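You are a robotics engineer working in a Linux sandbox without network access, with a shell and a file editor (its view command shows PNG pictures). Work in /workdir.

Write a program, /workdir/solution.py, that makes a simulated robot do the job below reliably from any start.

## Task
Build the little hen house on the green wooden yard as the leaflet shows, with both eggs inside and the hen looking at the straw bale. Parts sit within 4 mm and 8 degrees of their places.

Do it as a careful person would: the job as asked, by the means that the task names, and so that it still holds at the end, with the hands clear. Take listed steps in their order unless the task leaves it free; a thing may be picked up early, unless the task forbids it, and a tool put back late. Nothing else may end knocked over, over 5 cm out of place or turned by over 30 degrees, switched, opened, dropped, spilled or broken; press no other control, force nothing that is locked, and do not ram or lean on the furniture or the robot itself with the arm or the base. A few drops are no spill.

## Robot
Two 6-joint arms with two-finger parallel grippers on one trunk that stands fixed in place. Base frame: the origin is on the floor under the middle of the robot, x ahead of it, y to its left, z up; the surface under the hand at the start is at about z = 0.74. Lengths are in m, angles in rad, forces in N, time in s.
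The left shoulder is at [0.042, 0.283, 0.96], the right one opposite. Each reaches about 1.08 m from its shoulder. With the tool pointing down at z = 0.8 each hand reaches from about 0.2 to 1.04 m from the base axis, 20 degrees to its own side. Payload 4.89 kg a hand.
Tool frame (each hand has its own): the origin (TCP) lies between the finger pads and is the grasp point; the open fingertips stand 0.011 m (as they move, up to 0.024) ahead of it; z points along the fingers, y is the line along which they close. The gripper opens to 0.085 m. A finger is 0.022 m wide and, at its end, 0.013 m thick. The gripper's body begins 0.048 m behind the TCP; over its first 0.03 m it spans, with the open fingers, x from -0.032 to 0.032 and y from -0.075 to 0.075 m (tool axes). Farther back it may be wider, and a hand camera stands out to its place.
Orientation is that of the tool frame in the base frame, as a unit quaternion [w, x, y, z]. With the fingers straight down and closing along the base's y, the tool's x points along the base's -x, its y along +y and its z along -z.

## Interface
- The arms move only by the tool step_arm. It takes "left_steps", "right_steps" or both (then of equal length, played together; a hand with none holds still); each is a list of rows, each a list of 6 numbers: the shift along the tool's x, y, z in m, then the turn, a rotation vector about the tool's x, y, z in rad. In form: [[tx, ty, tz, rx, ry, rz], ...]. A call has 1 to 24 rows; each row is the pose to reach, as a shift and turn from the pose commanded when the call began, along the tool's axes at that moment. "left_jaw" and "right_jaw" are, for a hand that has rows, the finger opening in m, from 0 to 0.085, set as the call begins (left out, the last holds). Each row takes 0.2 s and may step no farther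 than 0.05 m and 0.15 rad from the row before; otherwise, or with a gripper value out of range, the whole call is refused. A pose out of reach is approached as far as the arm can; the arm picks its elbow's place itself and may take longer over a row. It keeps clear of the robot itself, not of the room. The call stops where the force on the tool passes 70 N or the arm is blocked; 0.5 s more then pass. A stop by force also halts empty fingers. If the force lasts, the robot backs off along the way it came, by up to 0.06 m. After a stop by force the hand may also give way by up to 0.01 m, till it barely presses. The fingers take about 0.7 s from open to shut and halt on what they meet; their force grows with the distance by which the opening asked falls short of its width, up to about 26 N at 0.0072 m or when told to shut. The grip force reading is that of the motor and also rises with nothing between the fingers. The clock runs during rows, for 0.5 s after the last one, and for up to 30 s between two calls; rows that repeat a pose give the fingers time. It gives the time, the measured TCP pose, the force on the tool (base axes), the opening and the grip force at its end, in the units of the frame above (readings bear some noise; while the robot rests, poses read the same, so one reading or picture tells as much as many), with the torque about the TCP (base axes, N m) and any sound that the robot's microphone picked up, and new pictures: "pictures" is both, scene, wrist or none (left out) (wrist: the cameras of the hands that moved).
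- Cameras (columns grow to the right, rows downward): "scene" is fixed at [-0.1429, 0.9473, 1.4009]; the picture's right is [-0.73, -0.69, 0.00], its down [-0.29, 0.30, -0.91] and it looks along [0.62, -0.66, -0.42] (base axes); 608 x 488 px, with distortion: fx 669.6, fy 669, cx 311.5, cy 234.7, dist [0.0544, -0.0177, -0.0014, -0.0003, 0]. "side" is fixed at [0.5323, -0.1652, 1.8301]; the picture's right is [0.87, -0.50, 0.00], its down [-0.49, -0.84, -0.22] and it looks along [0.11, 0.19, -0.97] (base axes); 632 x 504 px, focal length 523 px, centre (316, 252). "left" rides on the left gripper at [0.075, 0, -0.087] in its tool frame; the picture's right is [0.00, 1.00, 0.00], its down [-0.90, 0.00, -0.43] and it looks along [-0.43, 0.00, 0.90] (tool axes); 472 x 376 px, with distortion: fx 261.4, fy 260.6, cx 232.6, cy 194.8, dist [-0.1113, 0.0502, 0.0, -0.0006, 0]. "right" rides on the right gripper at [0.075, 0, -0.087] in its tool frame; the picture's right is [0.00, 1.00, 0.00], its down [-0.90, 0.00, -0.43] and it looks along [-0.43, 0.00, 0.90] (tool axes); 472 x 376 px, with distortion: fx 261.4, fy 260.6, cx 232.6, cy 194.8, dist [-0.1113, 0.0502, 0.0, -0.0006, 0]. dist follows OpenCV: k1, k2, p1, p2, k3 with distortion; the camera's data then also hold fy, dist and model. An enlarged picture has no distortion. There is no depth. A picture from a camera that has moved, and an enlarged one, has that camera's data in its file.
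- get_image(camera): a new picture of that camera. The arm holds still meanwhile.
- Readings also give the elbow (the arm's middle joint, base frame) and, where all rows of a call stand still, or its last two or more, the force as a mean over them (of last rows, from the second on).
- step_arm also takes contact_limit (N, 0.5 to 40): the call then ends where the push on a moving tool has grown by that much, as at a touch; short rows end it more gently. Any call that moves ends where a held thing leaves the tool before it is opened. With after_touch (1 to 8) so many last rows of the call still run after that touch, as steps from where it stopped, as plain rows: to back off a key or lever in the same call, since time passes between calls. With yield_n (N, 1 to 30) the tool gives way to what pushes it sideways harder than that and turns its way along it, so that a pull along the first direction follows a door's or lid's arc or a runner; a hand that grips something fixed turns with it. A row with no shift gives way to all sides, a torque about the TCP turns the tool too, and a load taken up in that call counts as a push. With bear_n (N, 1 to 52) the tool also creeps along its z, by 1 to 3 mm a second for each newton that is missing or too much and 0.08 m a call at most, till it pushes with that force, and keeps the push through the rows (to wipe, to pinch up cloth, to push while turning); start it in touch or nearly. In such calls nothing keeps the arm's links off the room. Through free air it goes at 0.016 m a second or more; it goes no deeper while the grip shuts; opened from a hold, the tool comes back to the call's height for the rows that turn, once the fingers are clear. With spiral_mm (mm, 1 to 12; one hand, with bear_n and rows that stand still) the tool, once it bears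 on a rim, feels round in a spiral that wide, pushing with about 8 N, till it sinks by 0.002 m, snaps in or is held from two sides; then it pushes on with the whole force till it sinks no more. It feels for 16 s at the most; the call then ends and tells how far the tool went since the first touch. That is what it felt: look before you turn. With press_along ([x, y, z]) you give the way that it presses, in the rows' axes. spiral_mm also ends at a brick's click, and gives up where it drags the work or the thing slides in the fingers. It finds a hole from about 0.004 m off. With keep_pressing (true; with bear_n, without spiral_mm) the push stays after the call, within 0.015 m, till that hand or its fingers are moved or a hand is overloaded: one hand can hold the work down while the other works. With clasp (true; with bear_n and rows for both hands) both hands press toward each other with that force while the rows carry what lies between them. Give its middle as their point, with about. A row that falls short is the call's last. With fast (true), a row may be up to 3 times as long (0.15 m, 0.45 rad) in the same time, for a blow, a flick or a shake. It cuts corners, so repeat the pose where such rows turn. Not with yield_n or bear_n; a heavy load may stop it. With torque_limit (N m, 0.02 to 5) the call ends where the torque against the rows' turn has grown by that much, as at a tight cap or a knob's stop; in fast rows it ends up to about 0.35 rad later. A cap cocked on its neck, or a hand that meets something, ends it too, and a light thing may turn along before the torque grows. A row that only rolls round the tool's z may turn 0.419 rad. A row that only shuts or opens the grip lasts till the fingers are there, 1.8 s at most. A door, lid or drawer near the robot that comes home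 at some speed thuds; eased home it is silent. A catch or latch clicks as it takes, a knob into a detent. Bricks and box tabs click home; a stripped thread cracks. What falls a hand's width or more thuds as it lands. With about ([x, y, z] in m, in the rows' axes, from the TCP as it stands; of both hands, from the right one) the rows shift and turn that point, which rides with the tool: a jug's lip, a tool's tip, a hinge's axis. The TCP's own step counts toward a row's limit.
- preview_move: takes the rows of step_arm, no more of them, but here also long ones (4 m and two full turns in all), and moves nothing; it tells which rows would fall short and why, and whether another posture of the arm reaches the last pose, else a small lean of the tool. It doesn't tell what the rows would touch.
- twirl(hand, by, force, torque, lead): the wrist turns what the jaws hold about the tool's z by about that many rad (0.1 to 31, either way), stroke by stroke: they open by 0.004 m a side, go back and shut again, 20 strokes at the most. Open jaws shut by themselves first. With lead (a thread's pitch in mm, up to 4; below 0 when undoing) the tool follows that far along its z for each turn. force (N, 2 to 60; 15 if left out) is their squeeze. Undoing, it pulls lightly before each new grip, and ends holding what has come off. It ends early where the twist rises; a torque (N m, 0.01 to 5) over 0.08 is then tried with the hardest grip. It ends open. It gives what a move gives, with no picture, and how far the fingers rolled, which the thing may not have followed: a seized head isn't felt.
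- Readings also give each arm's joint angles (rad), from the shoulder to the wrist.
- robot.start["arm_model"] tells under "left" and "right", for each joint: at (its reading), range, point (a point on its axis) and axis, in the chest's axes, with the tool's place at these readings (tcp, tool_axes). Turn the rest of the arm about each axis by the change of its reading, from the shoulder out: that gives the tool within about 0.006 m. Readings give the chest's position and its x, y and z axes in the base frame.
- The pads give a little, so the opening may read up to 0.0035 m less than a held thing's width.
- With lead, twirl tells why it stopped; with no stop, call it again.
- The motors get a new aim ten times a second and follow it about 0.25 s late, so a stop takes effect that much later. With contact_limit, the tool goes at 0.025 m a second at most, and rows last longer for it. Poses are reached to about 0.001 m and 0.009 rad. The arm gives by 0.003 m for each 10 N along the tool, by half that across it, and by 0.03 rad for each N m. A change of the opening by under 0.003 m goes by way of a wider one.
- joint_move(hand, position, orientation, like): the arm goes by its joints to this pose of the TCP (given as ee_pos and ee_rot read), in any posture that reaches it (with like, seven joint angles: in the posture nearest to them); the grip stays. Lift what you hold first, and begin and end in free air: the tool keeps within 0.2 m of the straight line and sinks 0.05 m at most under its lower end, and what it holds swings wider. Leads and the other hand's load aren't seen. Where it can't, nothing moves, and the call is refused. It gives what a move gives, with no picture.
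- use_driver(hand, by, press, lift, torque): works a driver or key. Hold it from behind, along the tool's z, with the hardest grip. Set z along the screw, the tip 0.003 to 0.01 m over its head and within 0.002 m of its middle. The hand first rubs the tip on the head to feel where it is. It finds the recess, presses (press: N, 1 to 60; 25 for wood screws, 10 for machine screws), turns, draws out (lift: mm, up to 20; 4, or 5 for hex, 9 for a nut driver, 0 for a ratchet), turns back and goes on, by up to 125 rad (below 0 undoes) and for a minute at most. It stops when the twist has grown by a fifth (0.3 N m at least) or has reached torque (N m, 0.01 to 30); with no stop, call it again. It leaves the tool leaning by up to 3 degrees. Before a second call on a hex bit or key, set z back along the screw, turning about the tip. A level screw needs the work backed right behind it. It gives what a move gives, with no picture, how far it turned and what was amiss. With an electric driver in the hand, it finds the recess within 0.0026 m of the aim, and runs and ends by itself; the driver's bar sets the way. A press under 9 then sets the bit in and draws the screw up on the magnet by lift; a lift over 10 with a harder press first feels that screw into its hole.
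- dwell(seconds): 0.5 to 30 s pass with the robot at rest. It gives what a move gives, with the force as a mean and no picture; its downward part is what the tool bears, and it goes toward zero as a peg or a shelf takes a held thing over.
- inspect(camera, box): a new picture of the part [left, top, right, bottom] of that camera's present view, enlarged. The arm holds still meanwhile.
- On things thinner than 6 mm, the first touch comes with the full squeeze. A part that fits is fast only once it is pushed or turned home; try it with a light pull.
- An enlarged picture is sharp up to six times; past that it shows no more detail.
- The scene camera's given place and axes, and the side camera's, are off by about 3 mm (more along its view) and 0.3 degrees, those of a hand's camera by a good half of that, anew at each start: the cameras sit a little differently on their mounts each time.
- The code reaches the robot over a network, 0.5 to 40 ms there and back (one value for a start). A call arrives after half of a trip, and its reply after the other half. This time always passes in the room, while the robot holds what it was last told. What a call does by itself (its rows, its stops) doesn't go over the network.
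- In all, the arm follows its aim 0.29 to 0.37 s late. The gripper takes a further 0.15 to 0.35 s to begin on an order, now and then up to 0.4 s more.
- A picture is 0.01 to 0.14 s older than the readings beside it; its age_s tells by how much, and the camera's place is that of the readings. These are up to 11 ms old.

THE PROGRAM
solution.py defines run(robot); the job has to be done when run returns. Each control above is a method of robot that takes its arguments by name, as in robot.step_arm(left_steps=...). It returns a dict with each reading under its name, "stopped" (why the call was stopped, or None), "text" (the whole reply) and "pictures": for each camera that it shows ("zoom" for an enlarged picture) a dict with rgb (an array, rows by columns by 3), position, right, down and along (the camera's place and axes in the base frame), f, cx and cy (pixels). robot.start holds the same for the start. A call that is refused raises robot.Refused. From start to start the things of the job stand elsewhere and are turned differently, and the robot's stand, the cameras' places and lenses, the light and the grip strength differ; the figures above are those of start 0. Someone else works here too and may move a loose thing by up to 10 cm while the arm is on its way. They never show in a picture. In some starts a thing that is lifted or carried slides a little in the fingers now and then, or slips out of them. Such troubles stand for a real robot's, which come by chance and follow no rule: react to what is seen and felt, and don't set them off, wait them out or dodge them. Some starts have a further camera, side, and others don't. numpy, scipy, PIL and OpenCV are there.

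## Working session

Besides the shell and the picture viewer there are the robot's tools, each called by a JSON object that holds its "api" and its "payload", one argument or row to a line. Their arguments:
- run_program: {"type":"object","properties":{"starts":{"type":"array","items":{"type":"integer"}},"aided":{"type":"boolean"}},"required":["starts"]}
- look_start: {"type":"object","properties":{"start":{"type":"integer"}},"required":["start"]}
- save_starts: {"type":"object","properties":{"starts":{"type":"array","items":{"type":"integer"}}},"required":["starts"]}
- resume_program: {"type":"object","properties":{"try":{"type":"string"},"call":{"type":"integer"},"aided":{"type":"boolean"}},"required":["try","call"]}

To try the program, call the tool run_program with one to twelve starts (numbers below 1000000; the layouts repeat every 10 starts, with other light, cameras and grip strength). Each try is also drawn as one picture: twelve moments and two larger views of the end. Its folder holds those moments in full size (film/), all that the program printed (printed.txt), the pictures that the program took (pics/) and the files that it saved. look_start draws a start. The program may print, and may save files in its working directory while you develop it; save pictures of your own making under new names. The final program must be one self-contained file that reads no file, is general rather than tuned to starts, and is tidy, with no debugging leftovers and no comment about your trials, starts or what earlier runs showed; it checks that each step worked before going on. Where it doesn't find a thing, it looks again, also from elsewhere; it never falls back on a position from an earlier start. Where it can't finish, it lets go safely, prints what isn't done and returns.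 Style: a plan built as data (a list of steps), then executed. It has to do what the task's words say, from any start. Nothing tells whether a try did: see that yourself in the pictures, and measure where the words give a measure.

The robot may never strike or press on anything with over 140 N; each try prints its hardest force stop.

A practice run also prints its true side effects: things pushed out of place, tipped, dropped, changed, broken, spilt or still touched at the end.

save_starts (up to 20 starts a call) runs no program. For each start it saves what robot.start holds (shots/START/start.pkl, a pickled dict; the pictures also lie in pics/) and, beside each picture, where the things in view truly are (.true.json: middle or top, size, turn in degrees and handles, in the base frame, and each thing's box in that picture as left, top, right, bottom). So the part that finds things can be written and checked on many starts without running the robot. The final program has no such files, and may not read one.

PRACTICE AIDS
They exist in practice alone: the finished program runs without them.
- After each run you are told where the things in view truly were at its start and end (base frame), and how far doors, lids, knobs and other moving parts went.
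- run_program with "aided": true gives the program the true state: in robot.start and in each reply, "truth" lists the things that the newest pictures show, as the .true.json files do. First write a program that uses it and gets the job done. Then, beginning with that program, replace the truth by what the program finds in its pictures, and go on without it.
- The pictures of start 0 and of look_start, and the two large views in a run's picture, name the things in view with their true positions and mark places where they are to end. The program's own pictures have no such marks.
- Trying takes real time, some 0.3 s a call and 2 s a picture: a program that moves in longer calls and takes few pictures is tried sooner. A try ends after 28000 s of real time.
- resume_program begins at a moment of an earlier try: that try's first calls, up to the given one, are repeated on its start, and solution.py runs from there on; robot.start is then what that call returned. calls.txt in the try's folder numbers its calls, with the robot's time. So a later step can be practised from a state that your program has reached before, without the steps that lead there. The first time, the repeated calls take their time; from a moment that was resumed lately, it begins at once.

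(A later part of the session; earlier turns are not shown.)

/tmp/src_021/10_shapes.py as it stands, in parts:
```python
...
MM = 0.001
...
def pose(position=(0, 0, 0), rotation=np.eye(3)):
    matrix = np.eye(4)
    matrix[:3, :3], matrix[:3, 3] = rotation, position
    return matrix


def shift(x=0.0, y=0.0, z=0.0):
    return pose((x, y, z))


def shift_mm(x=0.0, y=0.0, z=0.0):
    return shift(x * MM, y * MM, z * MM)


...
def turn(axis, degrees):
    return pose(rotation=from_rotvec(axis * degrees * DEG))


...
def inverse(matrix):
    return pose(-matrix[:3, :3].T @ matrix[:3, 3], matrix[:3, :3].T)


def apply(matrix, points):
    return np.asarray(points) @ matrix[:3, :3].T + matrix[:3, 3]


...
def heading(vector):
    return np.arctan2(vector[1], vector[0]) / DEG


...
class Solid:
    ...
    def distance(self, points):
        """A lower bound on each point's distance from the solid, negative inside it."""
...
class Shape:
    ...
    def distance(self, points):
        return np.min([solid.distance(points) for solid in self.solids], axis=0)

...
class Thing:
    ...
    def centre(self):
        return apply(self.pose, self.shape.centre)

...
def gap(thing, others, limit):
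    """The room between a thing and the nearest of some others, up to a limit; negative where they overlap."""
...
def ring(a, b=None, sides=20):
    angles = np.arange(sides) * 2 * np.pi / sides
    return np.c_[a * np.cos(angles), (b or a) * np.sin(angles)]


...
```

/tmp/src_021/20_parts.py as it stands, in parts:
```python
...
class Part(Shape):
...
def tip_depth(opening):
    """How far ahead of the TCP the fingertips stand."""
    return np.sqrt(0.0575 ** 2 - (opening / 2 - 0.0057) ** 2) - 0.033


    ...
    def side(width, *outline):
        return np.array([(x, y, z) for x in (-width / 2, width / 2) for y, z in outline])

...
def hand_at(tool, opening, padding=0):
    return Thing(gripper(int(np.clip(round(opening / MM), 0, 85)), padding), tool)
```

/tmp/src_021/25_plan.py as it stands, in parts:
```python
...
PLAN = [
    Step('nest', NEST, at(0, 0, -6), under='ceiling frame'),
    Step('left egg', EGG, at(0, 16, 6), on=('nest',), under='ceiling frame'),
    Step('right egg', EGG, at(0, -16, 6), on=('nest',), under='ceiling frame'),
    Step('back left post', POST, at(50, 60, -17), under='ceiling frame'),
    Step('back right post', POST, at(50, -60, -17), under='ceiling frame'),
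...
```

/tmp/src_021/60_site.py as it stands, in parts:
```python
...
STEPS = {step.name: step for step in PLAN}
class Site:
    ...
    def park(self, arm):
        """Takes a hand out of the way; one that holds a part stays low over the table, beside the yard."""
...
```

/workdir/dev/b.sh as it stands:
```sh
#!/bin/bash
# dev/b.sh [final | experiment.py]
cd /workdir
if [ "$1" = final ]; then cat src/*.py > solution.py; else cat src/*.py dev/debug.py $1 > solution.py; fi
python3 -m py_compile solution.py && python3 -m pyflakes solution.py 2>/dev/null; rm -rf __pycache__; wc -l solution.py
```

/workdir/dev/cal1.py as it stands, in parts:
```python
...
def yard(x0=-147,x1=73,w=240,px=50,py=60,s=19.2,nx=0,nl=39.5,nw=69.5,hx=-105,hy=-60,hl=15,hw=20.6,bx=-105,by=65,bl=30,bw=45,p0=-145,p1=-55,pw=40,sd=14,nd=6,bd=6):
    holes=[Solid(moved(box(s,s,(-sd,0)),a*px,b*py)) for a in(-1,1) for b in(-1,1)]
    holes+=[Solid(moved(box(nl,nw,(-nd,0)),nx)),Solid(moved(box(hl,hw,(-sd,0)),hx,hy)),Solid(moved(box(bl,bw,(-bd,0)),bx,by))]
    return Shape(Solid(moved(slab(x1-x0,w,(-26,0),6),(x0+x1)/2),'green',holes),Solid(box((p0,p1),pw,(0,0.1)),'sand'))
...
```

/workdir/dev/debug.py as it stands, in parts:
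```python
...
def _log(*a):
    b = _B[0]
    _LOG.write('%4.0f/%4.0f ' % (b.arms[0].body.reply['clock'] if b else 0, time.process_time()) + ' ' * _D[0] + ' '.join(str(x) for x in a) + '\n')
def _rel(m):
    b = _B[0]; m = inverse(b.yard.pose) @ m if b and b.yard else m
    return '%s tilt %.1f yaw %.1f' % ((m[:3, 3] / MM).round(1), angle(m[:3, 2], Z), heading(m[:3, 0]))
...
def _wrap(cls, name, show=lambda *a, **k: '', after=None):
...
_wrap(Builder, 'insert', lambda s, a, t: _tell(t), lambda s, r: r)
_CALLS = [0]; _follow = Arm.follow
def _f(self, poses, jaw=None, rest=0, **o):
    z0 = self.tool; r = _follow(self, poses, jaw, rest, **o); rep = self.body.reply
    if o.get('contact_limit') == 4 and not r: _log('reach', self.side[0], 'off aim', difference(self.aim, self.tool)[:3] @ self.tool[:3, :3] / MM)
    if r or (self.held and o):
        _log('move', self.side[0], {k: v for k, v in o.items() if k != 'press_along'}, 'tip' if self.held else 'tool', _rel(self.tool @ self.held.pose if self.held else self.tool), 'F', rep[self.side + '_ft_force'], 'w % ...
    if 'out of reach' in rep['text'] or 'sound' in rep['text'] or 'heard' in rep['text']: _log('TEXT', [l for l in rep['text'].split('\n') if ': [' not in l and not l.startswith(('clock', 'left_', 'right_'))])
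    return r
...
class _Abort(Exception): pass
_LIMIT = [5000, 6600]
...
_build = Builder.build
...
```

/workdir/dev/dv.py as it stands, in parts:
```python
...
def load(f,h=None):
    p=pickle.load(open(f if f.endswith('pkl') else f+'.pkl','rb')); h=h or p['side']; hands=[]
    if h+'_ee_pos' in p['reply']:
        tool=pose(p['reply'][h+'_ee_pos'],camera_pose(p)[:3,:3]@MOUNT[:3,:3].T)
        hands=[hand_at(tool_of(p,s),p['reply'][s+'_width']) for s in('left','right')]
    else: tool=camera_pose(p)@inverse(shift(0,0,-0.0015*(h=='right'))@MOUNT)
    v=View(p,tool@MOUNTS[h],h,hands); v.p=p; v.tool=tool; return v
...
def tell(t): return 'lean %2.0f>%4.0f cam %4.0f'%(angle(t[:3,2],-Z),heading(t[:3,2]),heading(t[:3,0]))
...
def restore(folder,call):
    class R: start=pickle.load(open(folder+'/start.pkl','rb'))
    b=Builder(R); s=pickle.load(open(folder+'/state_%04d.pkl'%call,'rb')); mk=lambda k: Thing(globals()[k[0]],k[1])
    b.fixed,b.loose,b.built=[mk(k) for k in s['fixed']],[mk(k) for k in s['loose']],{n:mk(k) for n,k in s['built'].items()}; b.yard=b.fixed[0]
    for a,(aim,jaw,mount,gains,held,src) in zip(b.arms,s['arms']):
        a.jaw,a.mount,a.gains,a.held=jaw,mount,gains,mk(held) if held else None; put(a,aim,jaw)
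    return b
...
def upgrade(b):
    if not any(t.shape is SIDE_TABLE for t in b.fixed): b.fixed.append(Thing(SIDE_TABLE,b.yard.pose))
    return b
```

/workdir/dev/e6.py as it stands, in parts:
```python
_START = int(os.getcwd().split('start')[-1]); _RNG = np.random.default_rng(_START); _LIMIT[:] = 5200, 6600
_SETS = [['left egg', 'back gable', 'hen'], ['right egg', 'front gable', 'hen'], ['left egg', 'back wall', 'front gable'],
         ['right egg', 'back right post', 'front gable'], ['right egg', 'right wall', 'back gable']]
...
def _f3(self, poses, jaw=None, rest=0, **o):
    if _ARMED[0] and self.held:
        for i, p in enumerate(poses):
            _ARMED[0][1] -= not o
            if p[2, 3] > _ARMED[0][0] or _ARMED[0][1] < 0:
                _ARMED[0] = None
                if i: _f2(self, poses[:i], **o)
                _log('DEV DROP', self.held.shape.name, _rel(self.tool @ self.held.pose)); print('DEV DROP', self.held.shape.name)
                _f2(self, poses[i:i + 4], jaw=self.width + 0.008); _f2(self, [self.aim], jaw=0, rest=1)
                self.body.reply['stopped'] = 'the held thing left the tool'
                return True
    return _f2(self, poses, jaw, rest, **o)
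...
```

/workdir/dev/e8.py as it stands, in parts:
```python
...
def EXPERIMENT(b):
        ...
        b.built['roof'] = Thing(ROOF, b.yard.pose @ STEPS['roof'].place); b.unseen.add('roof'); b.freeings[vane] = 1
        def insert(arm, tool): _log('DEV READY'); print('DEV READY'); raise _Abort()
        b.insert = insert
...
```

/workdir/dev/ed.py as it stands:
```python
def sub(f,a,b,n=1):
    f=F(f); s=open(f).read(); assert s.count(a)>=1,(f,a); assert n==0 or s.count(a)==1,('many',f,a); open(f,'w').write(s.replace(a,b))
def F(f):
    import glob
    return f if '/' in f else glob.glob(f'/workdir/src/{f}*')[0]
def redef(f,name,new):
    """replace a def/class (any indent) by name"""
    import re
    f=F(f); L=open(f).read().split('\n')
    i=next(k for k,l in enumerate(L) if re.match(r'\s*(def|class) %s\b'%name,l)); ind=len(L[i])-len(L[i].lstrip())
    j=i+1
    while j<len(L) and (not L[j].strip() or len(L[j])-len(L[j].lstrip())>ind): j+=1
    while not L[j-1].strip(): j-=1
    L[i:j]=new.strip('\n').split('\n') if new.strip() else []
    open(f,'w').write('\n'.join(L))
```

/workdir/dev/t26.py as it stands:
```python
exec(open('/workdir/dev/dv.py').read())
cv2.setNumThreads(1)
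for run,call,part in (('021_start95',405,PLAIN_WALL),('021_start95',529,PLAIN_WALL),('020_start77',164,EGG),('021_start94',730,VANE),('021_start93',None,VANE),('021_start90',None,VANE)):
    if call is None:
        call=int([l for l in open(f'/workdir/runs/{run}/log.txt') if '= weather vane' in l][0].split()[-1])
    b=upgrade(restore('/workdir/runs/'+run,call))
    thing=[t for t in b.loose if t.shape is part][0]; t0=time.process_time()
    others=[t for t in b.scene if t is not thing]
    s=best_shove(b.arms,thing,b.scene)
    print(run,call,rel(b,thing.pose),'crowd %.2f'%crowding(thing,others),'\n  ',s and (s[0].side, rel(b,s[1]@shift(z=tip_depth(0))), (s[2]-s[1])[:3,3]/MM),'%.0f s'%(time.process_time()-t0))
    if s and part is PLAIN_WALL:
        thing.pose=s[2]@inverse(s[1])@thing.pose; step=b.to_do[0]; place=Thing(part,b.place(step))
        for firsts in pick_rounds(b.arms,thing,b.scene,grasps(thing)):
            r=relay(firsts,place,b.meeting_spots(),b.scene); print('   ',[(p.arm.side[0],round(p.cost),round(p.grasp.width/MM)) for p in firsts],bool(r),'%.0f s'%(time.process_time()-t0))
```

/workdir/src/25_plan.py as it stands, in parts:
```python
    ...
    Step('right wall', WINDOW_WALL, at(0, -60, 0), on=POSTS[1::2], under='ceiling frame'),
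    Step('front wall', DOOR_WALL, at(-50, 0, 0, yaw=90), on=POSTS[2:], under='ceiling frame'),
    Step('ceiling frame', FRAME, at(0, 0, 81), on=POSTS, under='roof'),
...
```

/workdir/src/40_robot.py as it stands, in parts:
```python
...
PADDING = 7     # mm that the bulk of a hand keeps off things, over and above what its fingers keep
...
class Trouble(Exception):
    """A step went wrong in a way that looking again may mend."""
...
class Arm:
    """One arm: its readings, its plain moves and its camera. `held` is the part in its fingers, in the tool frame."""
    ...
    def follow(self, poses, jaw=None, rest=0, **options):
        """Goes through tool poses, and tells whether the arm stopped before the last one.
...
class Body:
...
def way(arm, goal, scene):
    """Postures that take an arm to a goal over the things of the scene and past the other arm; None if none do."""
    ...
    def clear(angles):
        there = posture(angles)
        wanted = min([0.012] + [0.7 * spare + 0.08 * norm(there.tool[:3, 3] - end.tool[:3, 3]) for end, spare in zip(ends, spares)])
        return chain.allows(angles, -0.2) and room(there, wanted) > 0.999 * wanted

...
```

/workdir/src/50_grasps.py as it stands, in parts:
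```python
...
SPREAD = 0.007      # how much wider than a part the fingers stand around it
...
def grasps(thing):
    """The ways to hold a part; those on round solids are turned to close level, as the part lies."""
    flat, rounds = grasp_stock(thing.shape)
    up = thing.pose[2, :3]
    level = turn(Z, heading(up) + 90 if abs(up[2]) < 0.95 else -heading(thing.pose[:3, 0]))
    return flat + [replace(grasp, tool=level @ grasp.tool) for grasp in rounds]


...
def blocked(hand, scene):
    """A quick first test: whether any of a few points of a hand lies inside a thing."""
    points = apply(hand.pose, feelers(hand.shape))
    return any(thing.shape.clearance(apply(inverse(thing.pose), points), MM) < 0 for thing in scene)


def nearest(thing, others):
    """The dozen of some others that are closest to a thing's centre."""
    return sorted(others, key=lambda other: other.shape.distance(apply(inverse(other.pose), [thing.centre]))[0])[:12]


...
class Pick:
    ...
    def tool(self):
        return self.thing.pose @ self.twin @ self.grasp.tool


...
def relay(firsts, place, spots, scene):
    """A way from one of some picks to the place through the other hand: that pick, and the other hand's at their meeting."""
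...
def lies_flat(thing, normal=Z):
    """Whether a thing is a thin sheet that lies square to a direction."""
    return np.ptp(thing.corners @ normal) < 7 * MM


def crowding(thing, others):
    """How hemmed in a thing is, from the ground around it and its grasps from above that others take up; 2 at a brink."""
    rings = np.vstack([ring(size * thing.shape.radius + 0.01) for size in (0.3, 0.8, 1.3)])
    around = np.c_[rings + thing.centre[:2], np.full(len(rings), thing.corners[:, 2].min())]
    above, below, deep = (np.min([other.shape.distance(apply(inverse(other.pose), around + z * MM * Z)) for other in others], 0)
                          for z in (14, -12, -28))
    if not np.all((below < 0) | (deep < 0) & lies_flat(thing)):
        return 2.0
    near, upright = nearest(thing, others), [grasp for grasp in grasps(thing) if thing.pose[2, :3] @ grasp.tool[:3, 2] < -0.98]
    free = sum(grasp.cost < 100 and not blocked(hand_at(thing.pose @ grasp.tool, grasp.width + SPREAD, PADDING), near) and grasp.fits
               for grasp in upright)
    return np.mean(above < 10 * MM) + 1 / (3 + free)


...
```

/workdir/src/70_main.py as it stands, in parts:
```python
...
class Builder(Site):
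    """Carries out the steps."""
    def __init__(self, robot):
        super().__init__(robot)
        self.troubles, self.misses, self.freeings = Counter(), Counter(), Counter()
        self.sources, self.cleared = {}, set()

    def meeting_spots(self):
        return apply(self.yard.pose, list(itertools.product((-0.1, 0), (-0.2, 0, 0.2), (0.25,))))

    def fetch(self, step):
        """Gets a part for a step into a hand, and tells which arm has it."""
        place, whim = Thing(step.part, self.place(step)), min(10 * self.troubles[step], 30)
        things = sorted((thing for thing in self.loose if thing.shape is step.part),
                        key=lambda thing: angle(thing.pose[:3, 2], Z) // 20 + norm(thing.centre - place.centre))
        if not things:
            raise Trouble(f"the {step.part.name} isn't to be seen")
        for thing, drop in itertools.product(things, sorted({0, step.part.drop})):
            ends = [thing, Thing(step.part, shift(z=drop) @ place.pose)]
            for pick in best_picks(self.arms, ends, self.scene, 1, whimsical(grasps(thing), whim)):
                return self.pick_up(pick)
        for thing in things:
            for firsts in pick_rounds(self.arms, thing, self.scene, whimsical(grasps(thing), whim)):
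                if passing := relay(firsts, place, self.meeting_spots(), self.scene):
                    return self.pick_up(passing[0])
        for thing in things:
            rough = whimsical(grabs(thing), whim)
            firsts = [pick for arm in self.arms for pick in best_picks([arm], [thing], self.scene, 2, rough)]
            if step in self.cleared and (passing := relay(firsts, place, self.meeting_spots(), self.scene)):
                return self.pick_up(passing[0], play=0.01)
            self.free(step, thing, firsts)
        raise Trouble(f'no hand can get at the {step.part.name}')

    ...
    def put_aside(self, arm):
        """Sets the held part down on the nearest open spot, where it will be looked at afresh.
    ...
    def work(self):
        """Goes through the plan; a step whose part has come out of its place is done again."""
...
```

```bash
cd /workdir && cat > /tmp/e.py <<'EOF'
exec(open('/workdir/dev/ed.py').read())
sub('50','''    near, upright = nearest(thing, others), [grasp for grasp in grasps(thing) if thing.pose[2, :3] @ grasp.tool[:3, 2] < -0.98]
    free = sum(grasp.cost < 100 and not blocked(hand_at(thing.pose @ grasp.tool, grasp.width + SPREAD, PADDING), near) and grasp.fits
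               for grasp in upright)
    return np.mean(above < 10 * MM) + 1 / (3 + free)
''','''    upright = [grasp for grasp in grasps(thing) if grasp.cost < 100 and thing.pose[2, :3] @ grasp.tool[:3, 2] < -0.98 and grasp.fits]
    near, hands = nearest(thing, others), (hand_at(thing.pose @ grasp.tool, grasp.width + SPREAD, PADDING) for grasp in upright)
    return np.mean(above < 10 * MM) + 1 / (3 + 0.3 * sum(gap(hand, near, MM) > 0.7 * MM for hand in hands))
''')
EOF
python3 /tmp/e.py; python3 dev/t26.py
```

```text
021_start95 405 [  91.3 -215.7   -6.2] tilt 89.6 yaw 0.1 crowd 0.58 
   ('right', '[  91.4 -255.2   -3.7] tilt 180.0 yaw 90.1', array([-110.,    0.,    0.])) 23 s
    [('r', 76, 79), ('r', 76, 79), ('r', 79, 79), ('r', 79, 79), ('r', 83, 79), ('r', 83, 79), ('r', 85, 79), ('r', 87, 79)] True 82 s
021_start95 529 [  92.8 -233.8   -6.4] tilt 89.9 yaw 178.5 crowd 0.40 
   ('right', '[  91.8 -273.3   -4.1] tilt 180.0 yaw -121.5', array([-51.13,  31.4 ,   0.  ])) 20 s
    [('r', 95, 79), ('r', 96, 79), ('r', 103, 79), ('r', 104, 79), ('r', 112, 79), ('r', 113, 79), ('r', 121, 79), ('r', 122, 79)] True 32 s
020_start77 164 [ -85.3 -138.8  -11.6] tilt 98.7 yaw -151.2 crowd 1.15 
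   None 4 s
021_start94 730 [ 183.9 -396.8  -24.9] tilt 68.6 yaw -151.2 crowd 0.80 
   ('right', '[ 190.4 -342.5  -29.3] tilt 180.0 yaw -164.8', array([ 15.81, -57.88,   0.  ])) 12 s
021_start93 828 [ 183.7 -390.1  -24.4] tilt 66.9 yaw -133.0 crowd 0.83 
   ('right', '[ 189.8 -332.3  -31.6] tilt 180.0 yaw -179.2', array([  0.76, -60.  ,   0.  ])) 15 s
021_start90 770 [-136.  -145.9  -16.7] tilt 105.7 yaw -77.1 crowd 0.63 
   ('right', '[-157.4 -131.8  -13.9] tilt 180.0 yaw -137.1', array([ 40.82, -43.98,   0.  ])) 6 s
```

```bash
cd /workdir && cat > dev/t27.py <<'EOF'
# flat / lying parts at random places: can fetch find a way?
exec(open('/workdir/dev/dv.py').read())
cv2.setNumThreads(1)
run,name,n=sys.argv[1],sys.argv[2],int(sys.argv[3]); rng=np.random.default_rng(int(sys.argv[4]) if len(sys.argv)>4 else 0)
call=int([l for l in open(f'/workdir/runs/{run}/log.txt') if '= '+name in l][0].split()[-1])
class Done(Exception): pass
for k in range(n):
    b=upgrade(restore('/workdir/runs/'+run,call)); step=STEPS[name]
    cands=[t for t in b.loose if t.shape is step.part]; thing=cands[0]
    for t in cands[1:]: b.loose.remove(t); b.fixed.append(t)
    others=[t for t in b.scene if t is not thing]
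    while True:
        R=turn(Z,rng.uniform(0,360))@turn(X,rng.choice([90,-90])); xy=(rng.uniform(-0.13,0.15),rng.uniform(-0.38,-0.05))
        ok=False
        for z in (0,-8.5,-25.5):
            low=apply(R,thing.shape.corners-thing.shape.centre)[:,2].min()
            thing.pose=b.yard.pose@shift(*xy,z*MM-low+0.1*MM)@R@shift(*-thing.shape.centre)
            under=thing.centre+np.c_[ring(0.012,sides=6),np.full(6,low-0.002)]
            sup=np.min([o.shape.distance(apply(inverse(o.pose),under)) for o in others],0).max()<0
            if sup and gap(thing,others,MM)>-0.6*MM: ok=True; break
        if ok: break
    def pick_up(p,play=0): raise Done('pick %s %s cost %.0f(%.0f) w %.0f %s play %g'%(p.thing.shape.name,p.arm.side,p.cost,p.grasp.cost,p.grasp.width/MM,tell(p.tool),play))
    def push(t,arm,f,l):
        t.pose=l@inverse(f)@t.pose; print('    push',arm.side,((l-f)[:3,3]/MM).round(),'%.0f s'%(time.process_time()-t0),flush=True)
    b.pick_up=pick_up; b.push=push; t0=time.process_time(); print(run,name,(apply(inverse(b.yard.pose),thing.centre)/MM).round(),'yaw %.0f'%heading(R[:3,0]),flush=True)
    for _ in range(3):
        try: b.fetch(step)
        except Done as d: print('   ',d,'%.0f s'%(time.process_time()-t0),flush=True); break
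        except Trouble as t:
            if 'hemmed' not in str(t): print('    FAIL',t,'%.0f s'%(time.process_time()-t0),flush=True); break
EOF
(timeout 560 python3 dev/t27.py 021_start89 "left wall" 6 1 > /tmp/a1.txt 2>&1 &) ; timeout 560 python3 dev/t27.py 021_start97 "back gable" 8 2 > /tmp/a2.txt 2>&1; sleep 5; cat /tmp/a1.txt /tmp/a2.txt
```

```text
021_start89 left wall [ -11. -107.    2.] yaw 112
    pick window wall right cost 93(56) w 79 lean  0> 160 cam  -68 play 0 134 s
021_start89 left wall [145. -63. -23.] yaw 101
    pick window wall right cost 91(50) w 79 lean  0> 160 cam  -79 play 0 93 s
021_start89 left wall [ -76. -353.   -6.] yaw -71
    push right [ 21. 108.   0.] 32 s
    pick window wall right cost 66(43) w 79 lean  0> 160 cam  -71 play 0 114 s
021_start89 left wall [ -51. -309.   -6.] yaw -101
021_start97 back gable [  98. -350.   -6.] yaw 94
    pick gable right cost 100(51) w 59 lean  0>  94 cam   94 play 0.02 6 s
021_start97 back gable [  74. -318.   -6.] yaw -144
    pick gable right cost 98(51) w 59 lean  0>-144 cam -144 play 0.02 65 s
021_start97 back gable [  54. -194.   -6.] yaw 20
    push right [ -19. -108.    0.] 47 s
    pick gable right cost 96(51) w 59 lean  0>  20 cam -160 play 0.02 98 s
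021_start97 back gable [  87. -275.   -6.] yaw -176
    pick gable right cost 98(51) w 59 lean  0>-176 cam -176 play 0.02 14 s
021_start97 back gable [ 108. -167.   -6.] yaw -115
    pick gable right cost 141(94) w 66 lean  0>-145 cam -145 play 0.02 60 s
021_start97 back gable [ 120. -177.   -6.] yaw 158
    pick gable right cost 99(51) w 59 lean  0> 158 cam  158 play 0.02 38 s
021_start97 back gable [  64. -268.   -6.] yaw -61
    pick gable right cost 98(51) w 59 lean  0> -61 cam  119 play 0.02 49 s
021_start97 back gable [ -69. -347.   -6.] yaw -172
    pick hen right cost 39(17) w 14 lean  1>  84 cam   90 play 0 25 s
```

```bash
cd /workdir && cat > /tmp/e.py <<'EOF'
exec(open('/workdir/dev/ed.py').read())
sub('70','''            if step in self.cleared and (passing := relay(firsts, place, self.meeting_spots(), self.scene)):
''','''            if (step in self.cleared or lies_flat(thing)) and (passing := relay(firsts, place, self.meeting_spots(), self.scene)):
''')
sub('/workdir/dev/debug.py','''_CALLS = [0]; _follow''','''_wrap(Builder, 'push', lambda s, t, a, f, l: '%s %s by %s' % (a.side, _rel(f @ shift(z=tip_depth(0))), ((l - f)[:3, 3] / MM).round()))
_wrap(Arm, 'skim', lambda s, w: _rel(s.tool @ shift(z=tip_depth(s.width))), lambda s, r: _rel(s.tool @ shift(z=tip_depth(s.width))))
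_sj = Arm.set_jaw
def _sj2(self, o):
    _sj(self, o)
    if 0 < o < self.width - 3 * MM or o == 0: _log('jaw', self.side[0], '%.0f -> %.1f' % (o / MM, self.width / MM), 'grip', self.body.reply[self.side + '_grip_force'], 'F', self.body.reply[self.side + '_ft_force'])
Arm.set_jaw = _sj2
_CALLS = [0]; _follow''')
sub('/workdir/dev/debug.py',"    if r or (self.held and o):","    if r or (self.held and o) or 'bear_n' in o:")
EOF
python3 /tmp/e.py; sed -i '/_wrap(Builder, .push./d' dev/e8.py; cat > dev/e9.py <<'EOF'
_START = int(os.getcwd().split('start')[-1]); _RNG = np.random.default_rng(_START + 1000)
def _load_state(b, f):
    s = pickle.load(open(f, 'rb')); mk = lambda k: Thing(globals()[k[0]], k[1])
    b.fixed, b.loose, b.built = [mk(k) for k in s['fixed']], [mk(k) for k in s['loose']], {n: mk(k) for n, k in s['built'].items()}; b.yard = b.fixed[0]
    for a, (aim, jaw, mount, gains, held, src) in zip(b.arms, s['arms']): a.mount, a.gains = mount, gains
class _Next(Exception): pass
def EXPERIMENT(b):
    import glob
    _load_state(b, sorted(glob.glob('/workdir/runs/021_start%d/state_*' % _START))[0])
    _LIMIT[:] = 1700, 3600; b.follow_yard = lambda: None
    names = [['back wall', 'left wall', 'front wall'][_START % 3], 'back gable'][::1 if _START % 2 else -1]
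    for name in names:
        step = replace(STEPS[name], on=()); PLAN[:] = [step]; rounds = [0]; since = [0]
        same = sorted([t for t in b.loose if t.shape is step.part], key=lambda t: -t.centre[1])
        for t in same[1:]: b.loose.remove(t); b.fixed.append(t)
        def insert(arm, tool):
            _log('DEV READY', name, rounds[0]); print('DEV READY', name, rounds[0], 'troubles', b.troubles[step]); rounds[0] += 1; b.troubles[step] = 0; b.cleared.clear(); b.freeings.clear()
            b.park(arm.other)
            for _ in range(200):
                t = _RNG.uniform(0, 0.8); xy = (83 * (1 - t) + _RNG.uniform(-50, 50) * t, -_RNG.uniform(170, 390) * (1 - t))
                if rounds[0] > 2: xy = (_RNG.uniform(-110, -60), _RNG.uniform(-200, 60))
                goal = b.yard.pose @ shift_mm(*xy, 125) @ turn(Z, 90 * t + _RNG.choice([0, 180])) @ inverse(arm.held.pose)
                ps = way(arm, goal, b.scene)
                if ps: break
            tools = [p.tool for p in ps]; k = max(1, len(tools) - 6)
            arm.follow(tools[:k]); arm.follow(tools[k:], jaw=arm.width + 0.01); _log('DEV DROP', _rel(arm.tool @ arm.held.pose)); arm.follow([arm.aim], jaw=0, rest=1)
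            if rounds[0] > 2: raise _Next()
            raise Trouble('DEV slipped')
        b.insert = insert
        def build(s, _build=Builder.build):
            if b.troubles[s] > 5: print('DEV FAIL', name); _log('DEV FAIL'); raise _Next()
            return _build(b, s)
        b.build = build
        try: b.work()
        except _Next:
            for a in b.arms:
                if a.held and a.width > 1.5 * MM: b.put_aside(a)
    raise _Abort()
EOF
dev/b.sh dev/e9.py; python3 -c "
import pickle; d=pickle.load(open('/workdir/runs/021_start88/start.pkl','rb')); print([k for k in d if 'grip' in k])"
```

```text
2311 solution.py
['left_grip_force', 'right_grip_force']
```

{"api": "run_program", "payload": {
  "starts": [88,89,90,91,92,93,95,97]
}}

```text
start 88: the program ran to its end; ended at 960 s after 300 calls; force stops 0; side effects: house side0 on the floor; picture: runs/022_start88/film.png
truly, at the start (base frame, m): grooved post middle [0.61, 0.102, 0.805], turned -90.0 degrees; grooved post middle [0.685, 0.102, 0.805], turned -90.0 degrees; grooved post middle [0.76, 0.102, 0.805], turned -90.0 degrees; grooved post middle [0.835, 0.102, 0.805], turned -90.0 degrees; plain wall middle [0.808, -0.334, 0.791], turned 0.0 degrees; window wall middle [0.808, -0.378, 0.791], turned 0.0 degrees; doorway wall middle [0.808, -0.422, 0.791], turned 0.0 degrees; window wall middle [0.808, -0.466, 0.791], turned 0.0 degrees; ceiling frame middle [0.638, 0.245, 0.753], turned -90.0 degrees; roof gable middle [0.808, -0.245, 0.786], turned 0.0 degrees; roof gable middle [0.808, -0.289, 0.786], turned 0.0 degrees; hen house roof middle [0.864, 0.274, 0.789], turned -70.0 degrees; weather vane middle [0.832, -0.179, 0.756], turned -75.0 degrees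; nesting block middle [0.932, -0.151, 0.75], turned -78.0 degrees; wooden egg middle [0.68, -0.365, 0.776], turned -90.0 degrees; wooden egg middle [0.608, -0.365, 0.776], turned -90.0 degrees
truly, at the end (base frame, m): grooved post middle [0.61, 0.102, 0.805], turned -90.0 degrees; grooved post middle [0.685, 0.102, 0.805], turned -90.0 degrees; grooved post middle [0.76, 0.102, 0.805], turned -90.0 degrees; grooved post middle [0.835, 0.102, 0.805], turned -90.0 degrees; plain wall middle [0.808, -0.334, 0.791], turned 0.0 degrees; window wall middle [-0.521, -0.177, 0.002], turned 172.0 degrees; doorway wall middle [0.808, -0.422, 0.791], turned 0.0 degrees; window wall middle [0.808, -0.466, 0.791], turned 0.0 degrees; ceiling frame middle [0.638, 0.245, 0.753], turned -90.0 degrees; roof gable middle [0.691, -0.065, 0.776], turned -121.0 degrees; roof gable middle [0.808, -0.289, 0.786], turned 0.0 degrees; hen house roof middle [0.864, 0.274, 0.789], turned -70.0 degrees; weather vane middle [0.831, -0.179, 0.756], turned -79.0 degrees; nesting block middle [0.932, -0.151, 0.75], turned -78.0 degrees; wooden egg middle [0.68, -0.365, 0.776], turned -90.0 degrees; wooden egg middle [0.608, -0.365, 0.776], turned -90.0 degrees
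DEV READY back gable 0 troubles 0
back gable: DEV slipped
back gable: the gable was hemmed in
DEV READY back gable 1 troubles 2
back gable: DEV slipped
back gable: the gable was hemmed in
DEV READY back gable 2 troubles 2
DEV READY left wall 0 troubles 0
left wall: DEV slipped
DEV READY left wall 1 troubles 1
left wall: DEV slipped
DEV READY left wall 2 troubles 1
DEV ABORT

start 89: the program ran to its end; ended at 1177 s after 384 calls; force stops 0; side effects: house front on the floor; picture: runs/022_start89/film.png
truly, at the start (base frame, m): grooved post middle [0.56, 0.302, 0.805], turned -90.0 degrees; grooved post middle [0.635, 0.302, 0.805], turned -90.0 degrees; grooved post middle [0.71, 0.302, 0.805], turned -90.0 degrees; grooved post middle [0.785, 0.302, 0.805], turned -90.0 degrees; plain wall middle [0.758, -0.135, 0.791], turned 0.0 degrees; window wall middle [0.758, -0.179, 0.791], turned 0.0 degrees; doorway wall middle [0.758, -0.223, 0.791], turned 0.0 degrees; window wall middle [0.758, -0.267, 0.791], turned 0.0 degrees; ceiling frame middle [0.588, 0.445, 0.753], turned -90.0 degrees; roof gable middle [0.758, -0.045, 0.786], turned 0.0 degrees; roof gable middle [0.758, -0.089, 0.786], turned 0.0 degrees; hen house roof middle [0.798, 0.446, 0.79], turned 99.0 degrees; weather vane middle [0.506, -0.264, 0.765], turned -45.0 degrees; nesting block middle [0.517, -0.09, 0.758], turned -95.0 degrees; wooden egg middle [0.63, -0.165, 0.776], turned -90.0 degrees; wooden egg middle [0.558, -0.165, 0.776], turned -90.0 degrees
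truly, at the end (base frame, m): grooved post middle [0.56, 0.302, 0.805], turned -90.0 degrees; grooved post middle [0.635, 0.302, 0.805], turned -90.0 degrees; grooved post middle [0.71, 0.302, 0.805], turned -90.0 degrees; grooved post middle [0.785, 0.302, 0.805], turned -90.0 degrees; plain wall middle [0.758, -0.135, 0.791], turned 0.0 degrees; window wall middle [0.758, -0.179, 0.791], turned 0.0 degrees; doorway wall middle [0.198, -0.254, 0.002], turned 27.0 degrees; window wall middle [0.758, -0.267, 0.791], turned 0.0 degrees; ceiling frame middle [0.588, 0.445, 0.753], turned -90.0 degrees; roof gable middle [0.617, 0.176, 0.803], turned -156.0 degrees; roof gable middle [0.758, -0.089, 0.786], turned 0.0 degrees; hen house roof middle [0.804, 0.446, 0.79], turned 99.0 degrees; weather vane middle [0.506, -0.264, 0.765], turned -45.0 degrees; nesting block middle [0.506, -0.088, 0.757], turned -90.0 degrees; wooden egg middle [0.629, -0.166, 0.776], turned -91.0 degrees; wooden egg middle [0.558, -0.165, 0.776], turned -90.0 degrees
DEV READY front wall 0 troubles 0
front wall: DEV slipped
DEV READY front wall 1 troubles 1
front wall: DEV slipped
DEV READY front wall 2 troubles 1
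DEV READY back gable 0 troubles 0
back gable: DEV slipped
back gable: the gable was hemmed in
DEV READY back gable 1 troubles 2
back gable: DEV slipped
back gable: the fingers missed the gable
back gable: the gable was hemmed in
back gable: the gable was hemmed in
DEV READY back gable 2 troubles 4
DEV ABORT

start 90: the program ran to its end; ended at 911 s after 308 calls; force stops 0; side effects: none; picture: runs/022_start90/film.png
truly, at the start (base frame, m): grooved post middle [0.61, 0.202, 0.805], turned -90.0 degrees; grooved post middle [0.685, 0.202, 0.805], turned -90.0 degrees; grooved post middle [0.76, 0.202, 0.805], turned -90.0 degrees; grooved post middle [0.835, 0.202, 0.805], turned -90.0 degrees; plain wall middle [0.808, -0.235, 0.791], turned 0.0 degrees; window wall middle [0.808, -0.279, 0.791], turned 0.0 degrees; doorway wall middle [0.808, -0.323, 0.791], turned 0.0 degrees; window wall middle [0.808, -0.367, 0.791], turned 0.0 degrees; ceiling frame middle [0.669, 0.388, 0.753], turned 20.0 degrees; roof gable middle [0.808, -0.145, 0.786], turned 0.0 degrees; roof gable middle [0.808, -0.189, 0.786], turned 0.0 degrees; hen house roof middle [0.849, 0.422, 0.786], turned 92.0 degrees; weather vane middle [0.584, -0.122, 0.756], turned -77.0 degrees; nesting block middle [0.874, -0.067, 0.758], turned 94.0 degrees; wooden egg middle [0.68, -0.265, 0.776], turned -90.0 degrees; wooden egg middle [0.608, -0.265, 0.776], turned -90.0 degrees
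truly, at the end (base frame, m): grooved post middle [0.61, 0.202, 0.805], turned -90.0 degrees; grooved post middle [0.685, 0.202, 0.805], turned -90.0 degrees; grooved post middle [0.76, 0.202, 0.805], turned -90.0 degrees; grooved post middle [0.835, 0.202, 0.805], turned -90.0 degrees; plain wall middle [0.643, 0.041, 0.776], turned -22.0 degrees; window wall middle [0.808, -0.279, 0.791], turned 0.0 degrees; doorway wall middle [0.808, -0.323, 0.791], turned 0.0 degrees; window wall middle [0.808, -0.367, 0.791], turned 0.0 degrees; ceiling frame middle [0.669, 0.388, 0.753], turned 20.0 degrees; roof gable middle [0.625, -0.182, 0.757], turned -122.0 degrees; roof gable middle [0.808, -0.189, 0.786], turned 0.0 degrees; hen house roof middle [0.849, 0.422, 0.786], turned 92.0 degrees; weather vane middle [0.584, -0.122, 0.756], turned -77.0 degrees; nesting block middle [0.874, -0.067, 0.758], turned 94.0 degrees; wooden egg middle [0.68, -0.265, 0.776], turned -90.0 degrees; wooden egg middle [0.609, -0.266, 0.776], turned -92.0 degrees
DEV READY back gable 0 troubles 0
back gable: DEV slipped
back gable: the gable was hemmed in
DEV READY back gable 1 troubles 2
back gable: DEV slipped
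DEV READY back gable 2 troubles 1
DEV READY back wall 0 troubles 0
back wall: DEV slipped
DEV READY back wall 1 troubles 1
back wall: DEV slipped
DEV READY back wall 2 troubles 1
DEV ABORT

start 91: the program ran to its end; ended at 1014 s after 325 calls; force stops 0; side effects: house gable0 on the floor; picture: runs/022_start91/film.png
truly, at the start (base frame, m): grooved post middle [0.66, 0.252, 0.805], turned -90.0 degrees; grooved post middle [0.735, 0.252, 0.805], turned -90.0 degrees; grooved post middle [0.81, 0.252, 0.805], turned -90.0 degrees; grooved post middle [0.885, 0.252, 0.805], turned -90.0 degrees; plain wall middle [0.858, -0.185, 0.791], turned 0.0 degrees; window wall middle [0.858, -0.229, 0.791], turned 0.0 degrees; doorway wall middle [0.858, -0.273, 0.791], turned 0.0 degrees; window wall middle [0.858, -0.317, 0.791], turned 0.0 degrees; ceiling frame middle [0.684, 0.44, 0.753], turned -27.0 degrees; roof gable middle [0.858, -0.095, 0.786], turned 0.0 degrees; roof gable middle [0.858, -0.139, 0.786], turned 0.0 degrees; hen house roof middle [0.925, 0.434, 0.786], turned -93.0 degrees; weather vane middle [0.603, -0.202, 0.765], turned -147.0 degrees; nesting block middle [0.787, -0.394, 0.75], turned 22.0 degrees; wooden egg middle [0.73, -0.215, 0.776], turned -90.0 degrees; wooden egg middle [0.658, -0.215, 0.776], turned -90.0 degrees
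truly, at the end (base frame, m): grooved post middle [0.66, 0.252, 0.805], turned -90.0 degrees; grooved post middle [0.735, 0.252, 0.805], turned -90.0 degrees; grooved post middle [0.81, 0.252, 0.805], turned -90.0 degrees; grooved post middle [0.885, 0.252, 0.805], turned -90.0 degrees; plain wall middle [0.757, -0.078, 0.77], turned 0.0 degrees; window wall middle [0.738, -0.123, 0.75], turned -90.0 degrees; doorway wall middle [0.858, -0.273, 0.791], turned 0.0 degrees; window wall middle [0.858, -0.317, 0.791], turned 0.0 degrees; ceiling frame middle [0.684, 0.44, 0.753], turned -27.0 degrees; roof gable middle [0.386, -0.59, 0.002], turned -49.0 degrees; roof gable middle [0.667, -0.172, 0.762], turned -3.0 degrees; hen house roof middle [0.925, 0.434, 0.786], turned -92.0 degrees; weather vane middle [0.603, -0.202, 0.765], turned -147.0 degrees; nesting block middle [0.787, -0.394, 0.75], turned 22.0 degrees; wooden egg middle [0.73, -0.215, 0.776], turned -90.0 degrees; wooden egg middle [0.658, -0.215, 0.776], turned -90.0 degrees
DEV READY left wall 0 troubles 0
left wall: DEV slipped
DEV READY left wall 1 troubles 1
left wall: DEV slipped
left wall: the window wall was hemmed in
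left wall: the window wall was hemmed in
left wall: the window wall was hemmed in
left wall: the window wall was hemmed in
left wall: the fingers missed the gable
DEV FAIL left wall
DEV READY back gable 0 troubles 0
back gable: DEV slipped
DEV READY back gable 1 troubles 1
back gable: DEV slipped
DEV READY back gable 2 troubles 1
DEV ABORT

start 92: the program ran to its end; ended at 1027 s after 333 calls; force stops 0; side effects: none; picture: runs/022_start92/film.png
truly, at the start (base frame, m): grooved post middle [0.56, 0.302, 0.805], turned -90.0 degrees; grooved post middle [0.635, 0.302, 0.805], turned -90.0 degrees; grooved post middle [0.71, 0.302, 0.805], turned -90.0 degrees; grooved post middle [0.785, 0.302, 0.805], turned -90.0 degrees; plain wall middle [0.758, -0.134, 0.791], turned 0.0 degrees; window wall middle [0.758, -0.178, 0.791], turned 0.0 degrees; doorway wall middle [0.758, -0.222, 0.791], turned 0.0 degrees; window wall middle [0.758, -0.266, 0.791], turned 0.0 degrees; ceiling frame middle [0.572, 0.497, 0.753], turned 65.0 degrees; roof gable middle [0.758, -0.045, 0.786], turned 0.0 degrees; roof gable middle [0.758, -0.089, 0.786], turned 0.0 degrees; hen house roof middle [0.795, 0.533, 0.786], turned 14.0 degrees; weather vane middle [0.665, -0.214, 0.77], turned -92.0 degrees; nesting block middle [0.849, 0.058, 0.758], turned -140.0 degrees; wooden egg middle [0.63, -0.165, 0.776], turned -90.0 degrees; wooden egg middle [0.558, -0.165, 0.776], turned -90.0 degrees
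truly, at the end (base frame, m): grooved post middle [0.56, 0.302, 0.805], turned -90.0 degrees; grooved post middle [0.635, 0.302, 0.805], turned -90.0 degrees; grooved post middle [0.71, 0.302, 0.805], turned -90.0 degrees; grooved post middle [0.785, 0.302, 0.805], turned -90.0 degrees; plain wall middle [0.758, -0.134, 0.791], turned 0.0 degrees; window wall middle [0.758, -0.178, 0.791], turned 0.0 degrees; doorway wall middle [0.566, 0.145, 0.776], turned -108.0 degrees; window wall middle [0.758, -0.266, 0.791], turned 0.0 degrees; ceiling frame middle [0.572, 0.497, 0.753], turned 65.0 degrees; roof gable middle [0.645, -0.082, 0.75], turned 60.0 degrees; roof gable middle [0.759, -0.089, 0.786], turned 0.0 degrees; hen house roof middle [0.795, 0.533, 0.786], turned 14.0 degrees; weather vane middle [0.665, -0.214, 0.77], turned -93.0 degrees; nesting block middle [0.849, 0.058, 0.758], turned -140.0 degrees; wooden egg middle [0.631, -0.166, 0.776], turned -88.0 degrees; wooden egg middle [0.558, -0.165, 0.776], turned -90.0 degrees
back gable: the gable isn't where it was
DEV READY back gable 0 troubles 1
back gable: DEV slipped
DEV READY back gable 1 troubles 1
back gable: DEV slipped
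back gable: the gable was hemmed in
DEV READY back gable 2 troubles 2
DEV READY front wall 0 troubles 0
front wall: DEV slipped
DEV READY front wall 1 troubles 1
front wall: DEV slipped
DEV READY front wall 2 troubles 1
DEV ABORT

start 93: the program ran to its end; ended at 810 s after 248 calls; force stops 0; side effects: house gable0 is still touched; picture: runs/022_start93/film.png
truly, at the start (base frame, m): grooved post middle [0.51, 0.302, 0.805], turned -90.0 degrees; grooved post middle [0.585, 0.302, 0.805], turned -90.0 degrees; grooved post middle [0.66, 0.302, 0.805], turned -90.0 degrees; grooved post middle [0.735, 0.302, 0.805], turned -90.0 degrees; plain wall middle [0.708, -0.135, 0.791], turned 0.0 degrees; window wall middle [0.708, -0.179, 0.791], turned 0.0 degrees; doorway wall middle [0.708, -0.223, 0.791], turned 0.0 degrees; window wall middle [0.708, -0.267, 0.791], turned 0.0 degrees; ceiling frame middle [0.538, 0.507, 0.753], turned 8.0 degrees; roof gable middle [0.708, -0.045, 0.786], turned 0.0 degrees; roof gable middle [0.708, -0.089, 0.786], turned 0.0 degrees; hen house roof middle [0.769, 0.485, 0.786], turned 56.0 degrees; weather vane middle [0.807, -0.261, 0.751], turned -133.0 degrees; nesting block middle [0.509, -0.344, 0.75], turned -160.0 degrees; wooden egg middle [0.58, -0.165, 0.776], turned -90.0 degrees; wooden egg middle [0.508, -0.165, 0.776], turned -90.0 degrees
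truly, at the end (base frame, m): grooved post middle [0.51, 0.302, 0.805], turned -90.0 degrees; grooved post middle [0.585, 0.302, 0.805], turned -90.0 degrees; grooved post middle [0.66, 0.302, 0.805], turned -90.0 degrees; grooved post middle [0.735, 0.302, 0.805], turned -90.0 degrees; plain wall middle [0.557, 0.169, 0.776], turned -178.0 degrees; window wall middle [0.708, -0.179, 0.791], turned 0.0 degrees; doorway wall middle [0.708, -0.223, 0.791], turned 0.0 degrees; window wall middle [0.708, -0.267, 0.791], turned 0.0 degrees; ceiling frame middle [0.538, 0.507, 0.753], turned 8.0 degrees; roof gable middle [0.676, 0.123, 0.913], turned -90.0 degrees; roof gable middle [0.515, -0.113, 0.777], turned 0.0 degrees; hen house roof middle [0.769, 0.485, 0.786], turned 56.0 degrees; weather vane middle [0.807, -0.261, 0.751], turned -133.0 degrees; nesting block middle [0.509, -0.344, 0.75], turned -160.0 degrees; wooden egg middle [0.58, -0.165, 0.776], turned -90.0 degrees; wooden egg middle [0.508, -0.165, 0.776], turned -90.0 degrees
DEV READY back wall 0 troubles 0
back wall: DEV slipped
back wall: the plain wall was hemmed in
back wall: the plain wall was hemmed in
DEV READY back wall 1 troubles 3
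back wall: DEV slipped
back wall: the left hand has no free way
DEV READY back wall 2 troubles 2
DEV ABORT

start 95: the program ran to its end; ended at 1054 s after 351 calls; force stops 0; side effects: house front on the floor; picture: runs/022_start95/film.png
truly, at the start (base frame, m): grooved post middle [0.71, 0.152, 0.805], turned -90.0 degrees; grooved post middle [0.785, 0.152, 0.805], turned -90.0 degrees; grooved post middle [0.86, 0.152, 0.805], turned -90.0 degrees; grooved post middle [0.935, 0.152, 0.805], turned -90.0 degrees; plain wall middle [0.908, -0.285, 0.791], turned 0.0 degrees; window wall middle [0.908, -0.329, 0.791], turned 0.0 degrees; doorway wall middle [0.908, -0.373, 0.791], turned 0.0 degrees; window wall middle [0.908, -0.417, 0.791], turned 0.0 degrees; ceiling frame middle [0.73, 0.344, 0.753], turned 75.0 degrees; roof gable middle [0.908, -0.195, 0.786], turned 0.0 degrees; roof gable middle [0.908, -0.239, 0.786], turned 0.0 degrees; hen house roof middle [0.958, 0.312, 0.786], turned -169.0 degrees; weather vane middle [0.816, -0.451, 0.749], turned 128.0 degrees; nesting block middle [0.78, -0.22, 0.758], turned -90.0 degrees; wooden egg middle [0.78, -0.315, 0.776], turned -90.0 degrees; wooden egg middle [0.708, -0.315, 0.776], turned -90.0 degrees
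truly, at the end (base frame, m): grooved post middle [0.71, 0.152, 0.805], turned -90.0 degrees; grooved post middle [0.785, 0.152, 0.805], turned -90.0 degrees; grooved post middle [0.86, 0.152, 0.805], turned -90.0 degrees; grooved post middle [0.935, 0.152, 0.805], turned -90.0 degrees; plain wall middle [0.908, -0.285, 0.791], turned 0.0 degrees; window wall middle [0.908, -0.329, 0.791], turned 0.0 degrees; doorway wall middle [0.585, -0.378, 0.002], turned 75.0 degrees; window wall middle [0.908, -0.417, 0.791], turned 0.0 degrees; ceiling frame middle [0.73, 0.344, 0.753], turned 75.0 degrees; roof gable middle [0.735, -0.001, 0.776], turned -122.0 degrees; roof gable middle [0.908, -0.239, 0.786], turned 0.0 degrees; hen house roof middle [0.958, 0.312, 0.786], turned -169.0 degrees; weather vane middle [0.816, -0.451, 0.749], turned 128.0 degrees; nesting block middle [0.78, -0.22, 0.758], turned -90.0 degrees; wooden egg middle [0.78, -0.315, 0.776], turned -90.0 degrees; wooden egg middle [0.708, -0.315, 0.776], turned -90.0 degrees
DEV READY front wall 0 troubles 0
front wall: DEV slipped
front wall: the doorway wall was hemmed in
front wall: the doorway wall has shifted far in the fingers
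DEV READY front wall 1 troubles 3
front wall: DEV slipped
DEV READY front wall 2 troubles 1
DEV READY back gable 0 troubles 0
back gable: DEV slipped
DEV READY back gable 1 troubles 1
back gable: DEV slipped
back gable: the gable slipped out of the fingers
back gable: the gable slipped out of the fingers
DEV READY back gable 2 troubles 3
DEV ABORT

start 97: the program crashed; ended at 292 s after 109 calls; force stops 0; side effects: house side0 is still touched; picture: runs/022_start97/film.png
truly, at the start (base frame, m): grooved post middle [0.71, 0.102, 0.805], turned -90.0 degrees; grooved post middle [0.785, 0.102, 0.805], turned -90.0 degrees; grooved post middle [0.86, 0.102, 0.805], turned -90.0 degrees; grooved post middle [0.935, 0.102, 0.805], turned -90.0 degrees; plain wall middle [0.908, -0.334, 0.791], turned 0.0 degrees; window wall middle [0.908, -0.378, 0.791], turned 0.0 degrees; doorway wall middle [0.908, -0.422, 0.791], turned 0.0 degrees; window wall middle [0.908, -0.466, 0.791], turned 0.0 degrees; ceiling frame middle [0.746, 0.289, 0.753], turned 92.0 degrees; roof gable middle [0.908, -0.245, 0.786], turned 0.0 degrees; roof gable middle [0.908, -0.289, 0.786], turned 0.0 degrees; hen house roof middle [0.953, 0.313, 0.786], turned 65.0 degrees; weather vane middle [0.748, -0.304, 0.756], turned -75.0 degrees; nesting block middle [0.778, -0.545, 0.75], turned -95.0 degrees; wooden egg middle [0.78, -0.365, 0.776], turned -90.0 degrees; wooden egg middle [0.708, -0.365, 0.776], turned -90.0 degrees
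truly, at the end (base frame, m): grooved post middle [0.71, 0.102, 0.805], turned -90.0 degrees; grooved post middle [0.785, 0.102, 0.805], turned -90.0 degrees; grooved post middle [0.86, 0.102, 0.805], turned -90.0 degrees; grooved post middle [0.935, 0.102, 0.805], turned -90.0 degrees; plain wall middle [0.908, -0.334, 0.791], turned 0.0 degrees; window wall middle [0.824, -0.014, 0.914], turned 0.0 degrees; doorway wall middle [0.908, -0.423, 0.791], turned 0.0 degrees; window wall middle [0.908, -0.466, 0.791], turned 0.0 degrees; ceiling frame middle [0.746, 0.289, 0.753], turned 92.0 degrees; roof gable middle [0.754, 0.165, 0.777], turned 0.0 degrees; roof gable middle [0.908, -0.289, 0.786], turned 0.0 degrees; hen house roof middle [0.953, 0.313, 0.786], turned 65.0 degrees; weather vane middle [0.748, -0.304, 0.756], turned -75.0 degrees; nesting block middle [0.778, -0.545, 0.75], turned -95.0 degrees; wooden egg middle [0.78, -0.365, 0.776], turned -90.0 degrees; wooden egg middle [0.708, -0.365, 0.776], turned -90.0 degrees
DEV READY left wall 0 troubles 0
left wall: DEV slipped
left wall: the window wall was hemmed in
DEV READY left wall 1 troubles 2
Traceback (most recent call last):
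  File "solution.py", line 2268, in run
    (EXPERIMENT(b) if 'EXPERIMENT' in globals() else b.work()); b.finish()
     ~~~~~~~~~~^^^
  File "solution.py", line 2307, in EXPERIMENT
    try: b.work()
         ~~~~~~^^
  File "solution.py", line 2123, in work
    self.build(step)
    ~~~~~~~~~~^^^^^^
  File "solution.py", line 2305, in build
    return _build(b, s)
  File "solution.py", line 2251, in _b
    return _build(self, step)
  File "solution.py", line 2207, in g
    try: r = f(self, *a, **k)
             ~^^^^^^^^^^^^^^^
  File "solution.py", line 2051, in build
    if self.insert(arm, tool):
       ~~~~~~~~~~~^^^^^^^^^^^
  File "solution.py", line 2298, in insert
    tools = [p.tool for p in ps]; k = max(1, len(tools) - 6)
                             ^^
TypeError: 'NoneType' object is not iterable
```

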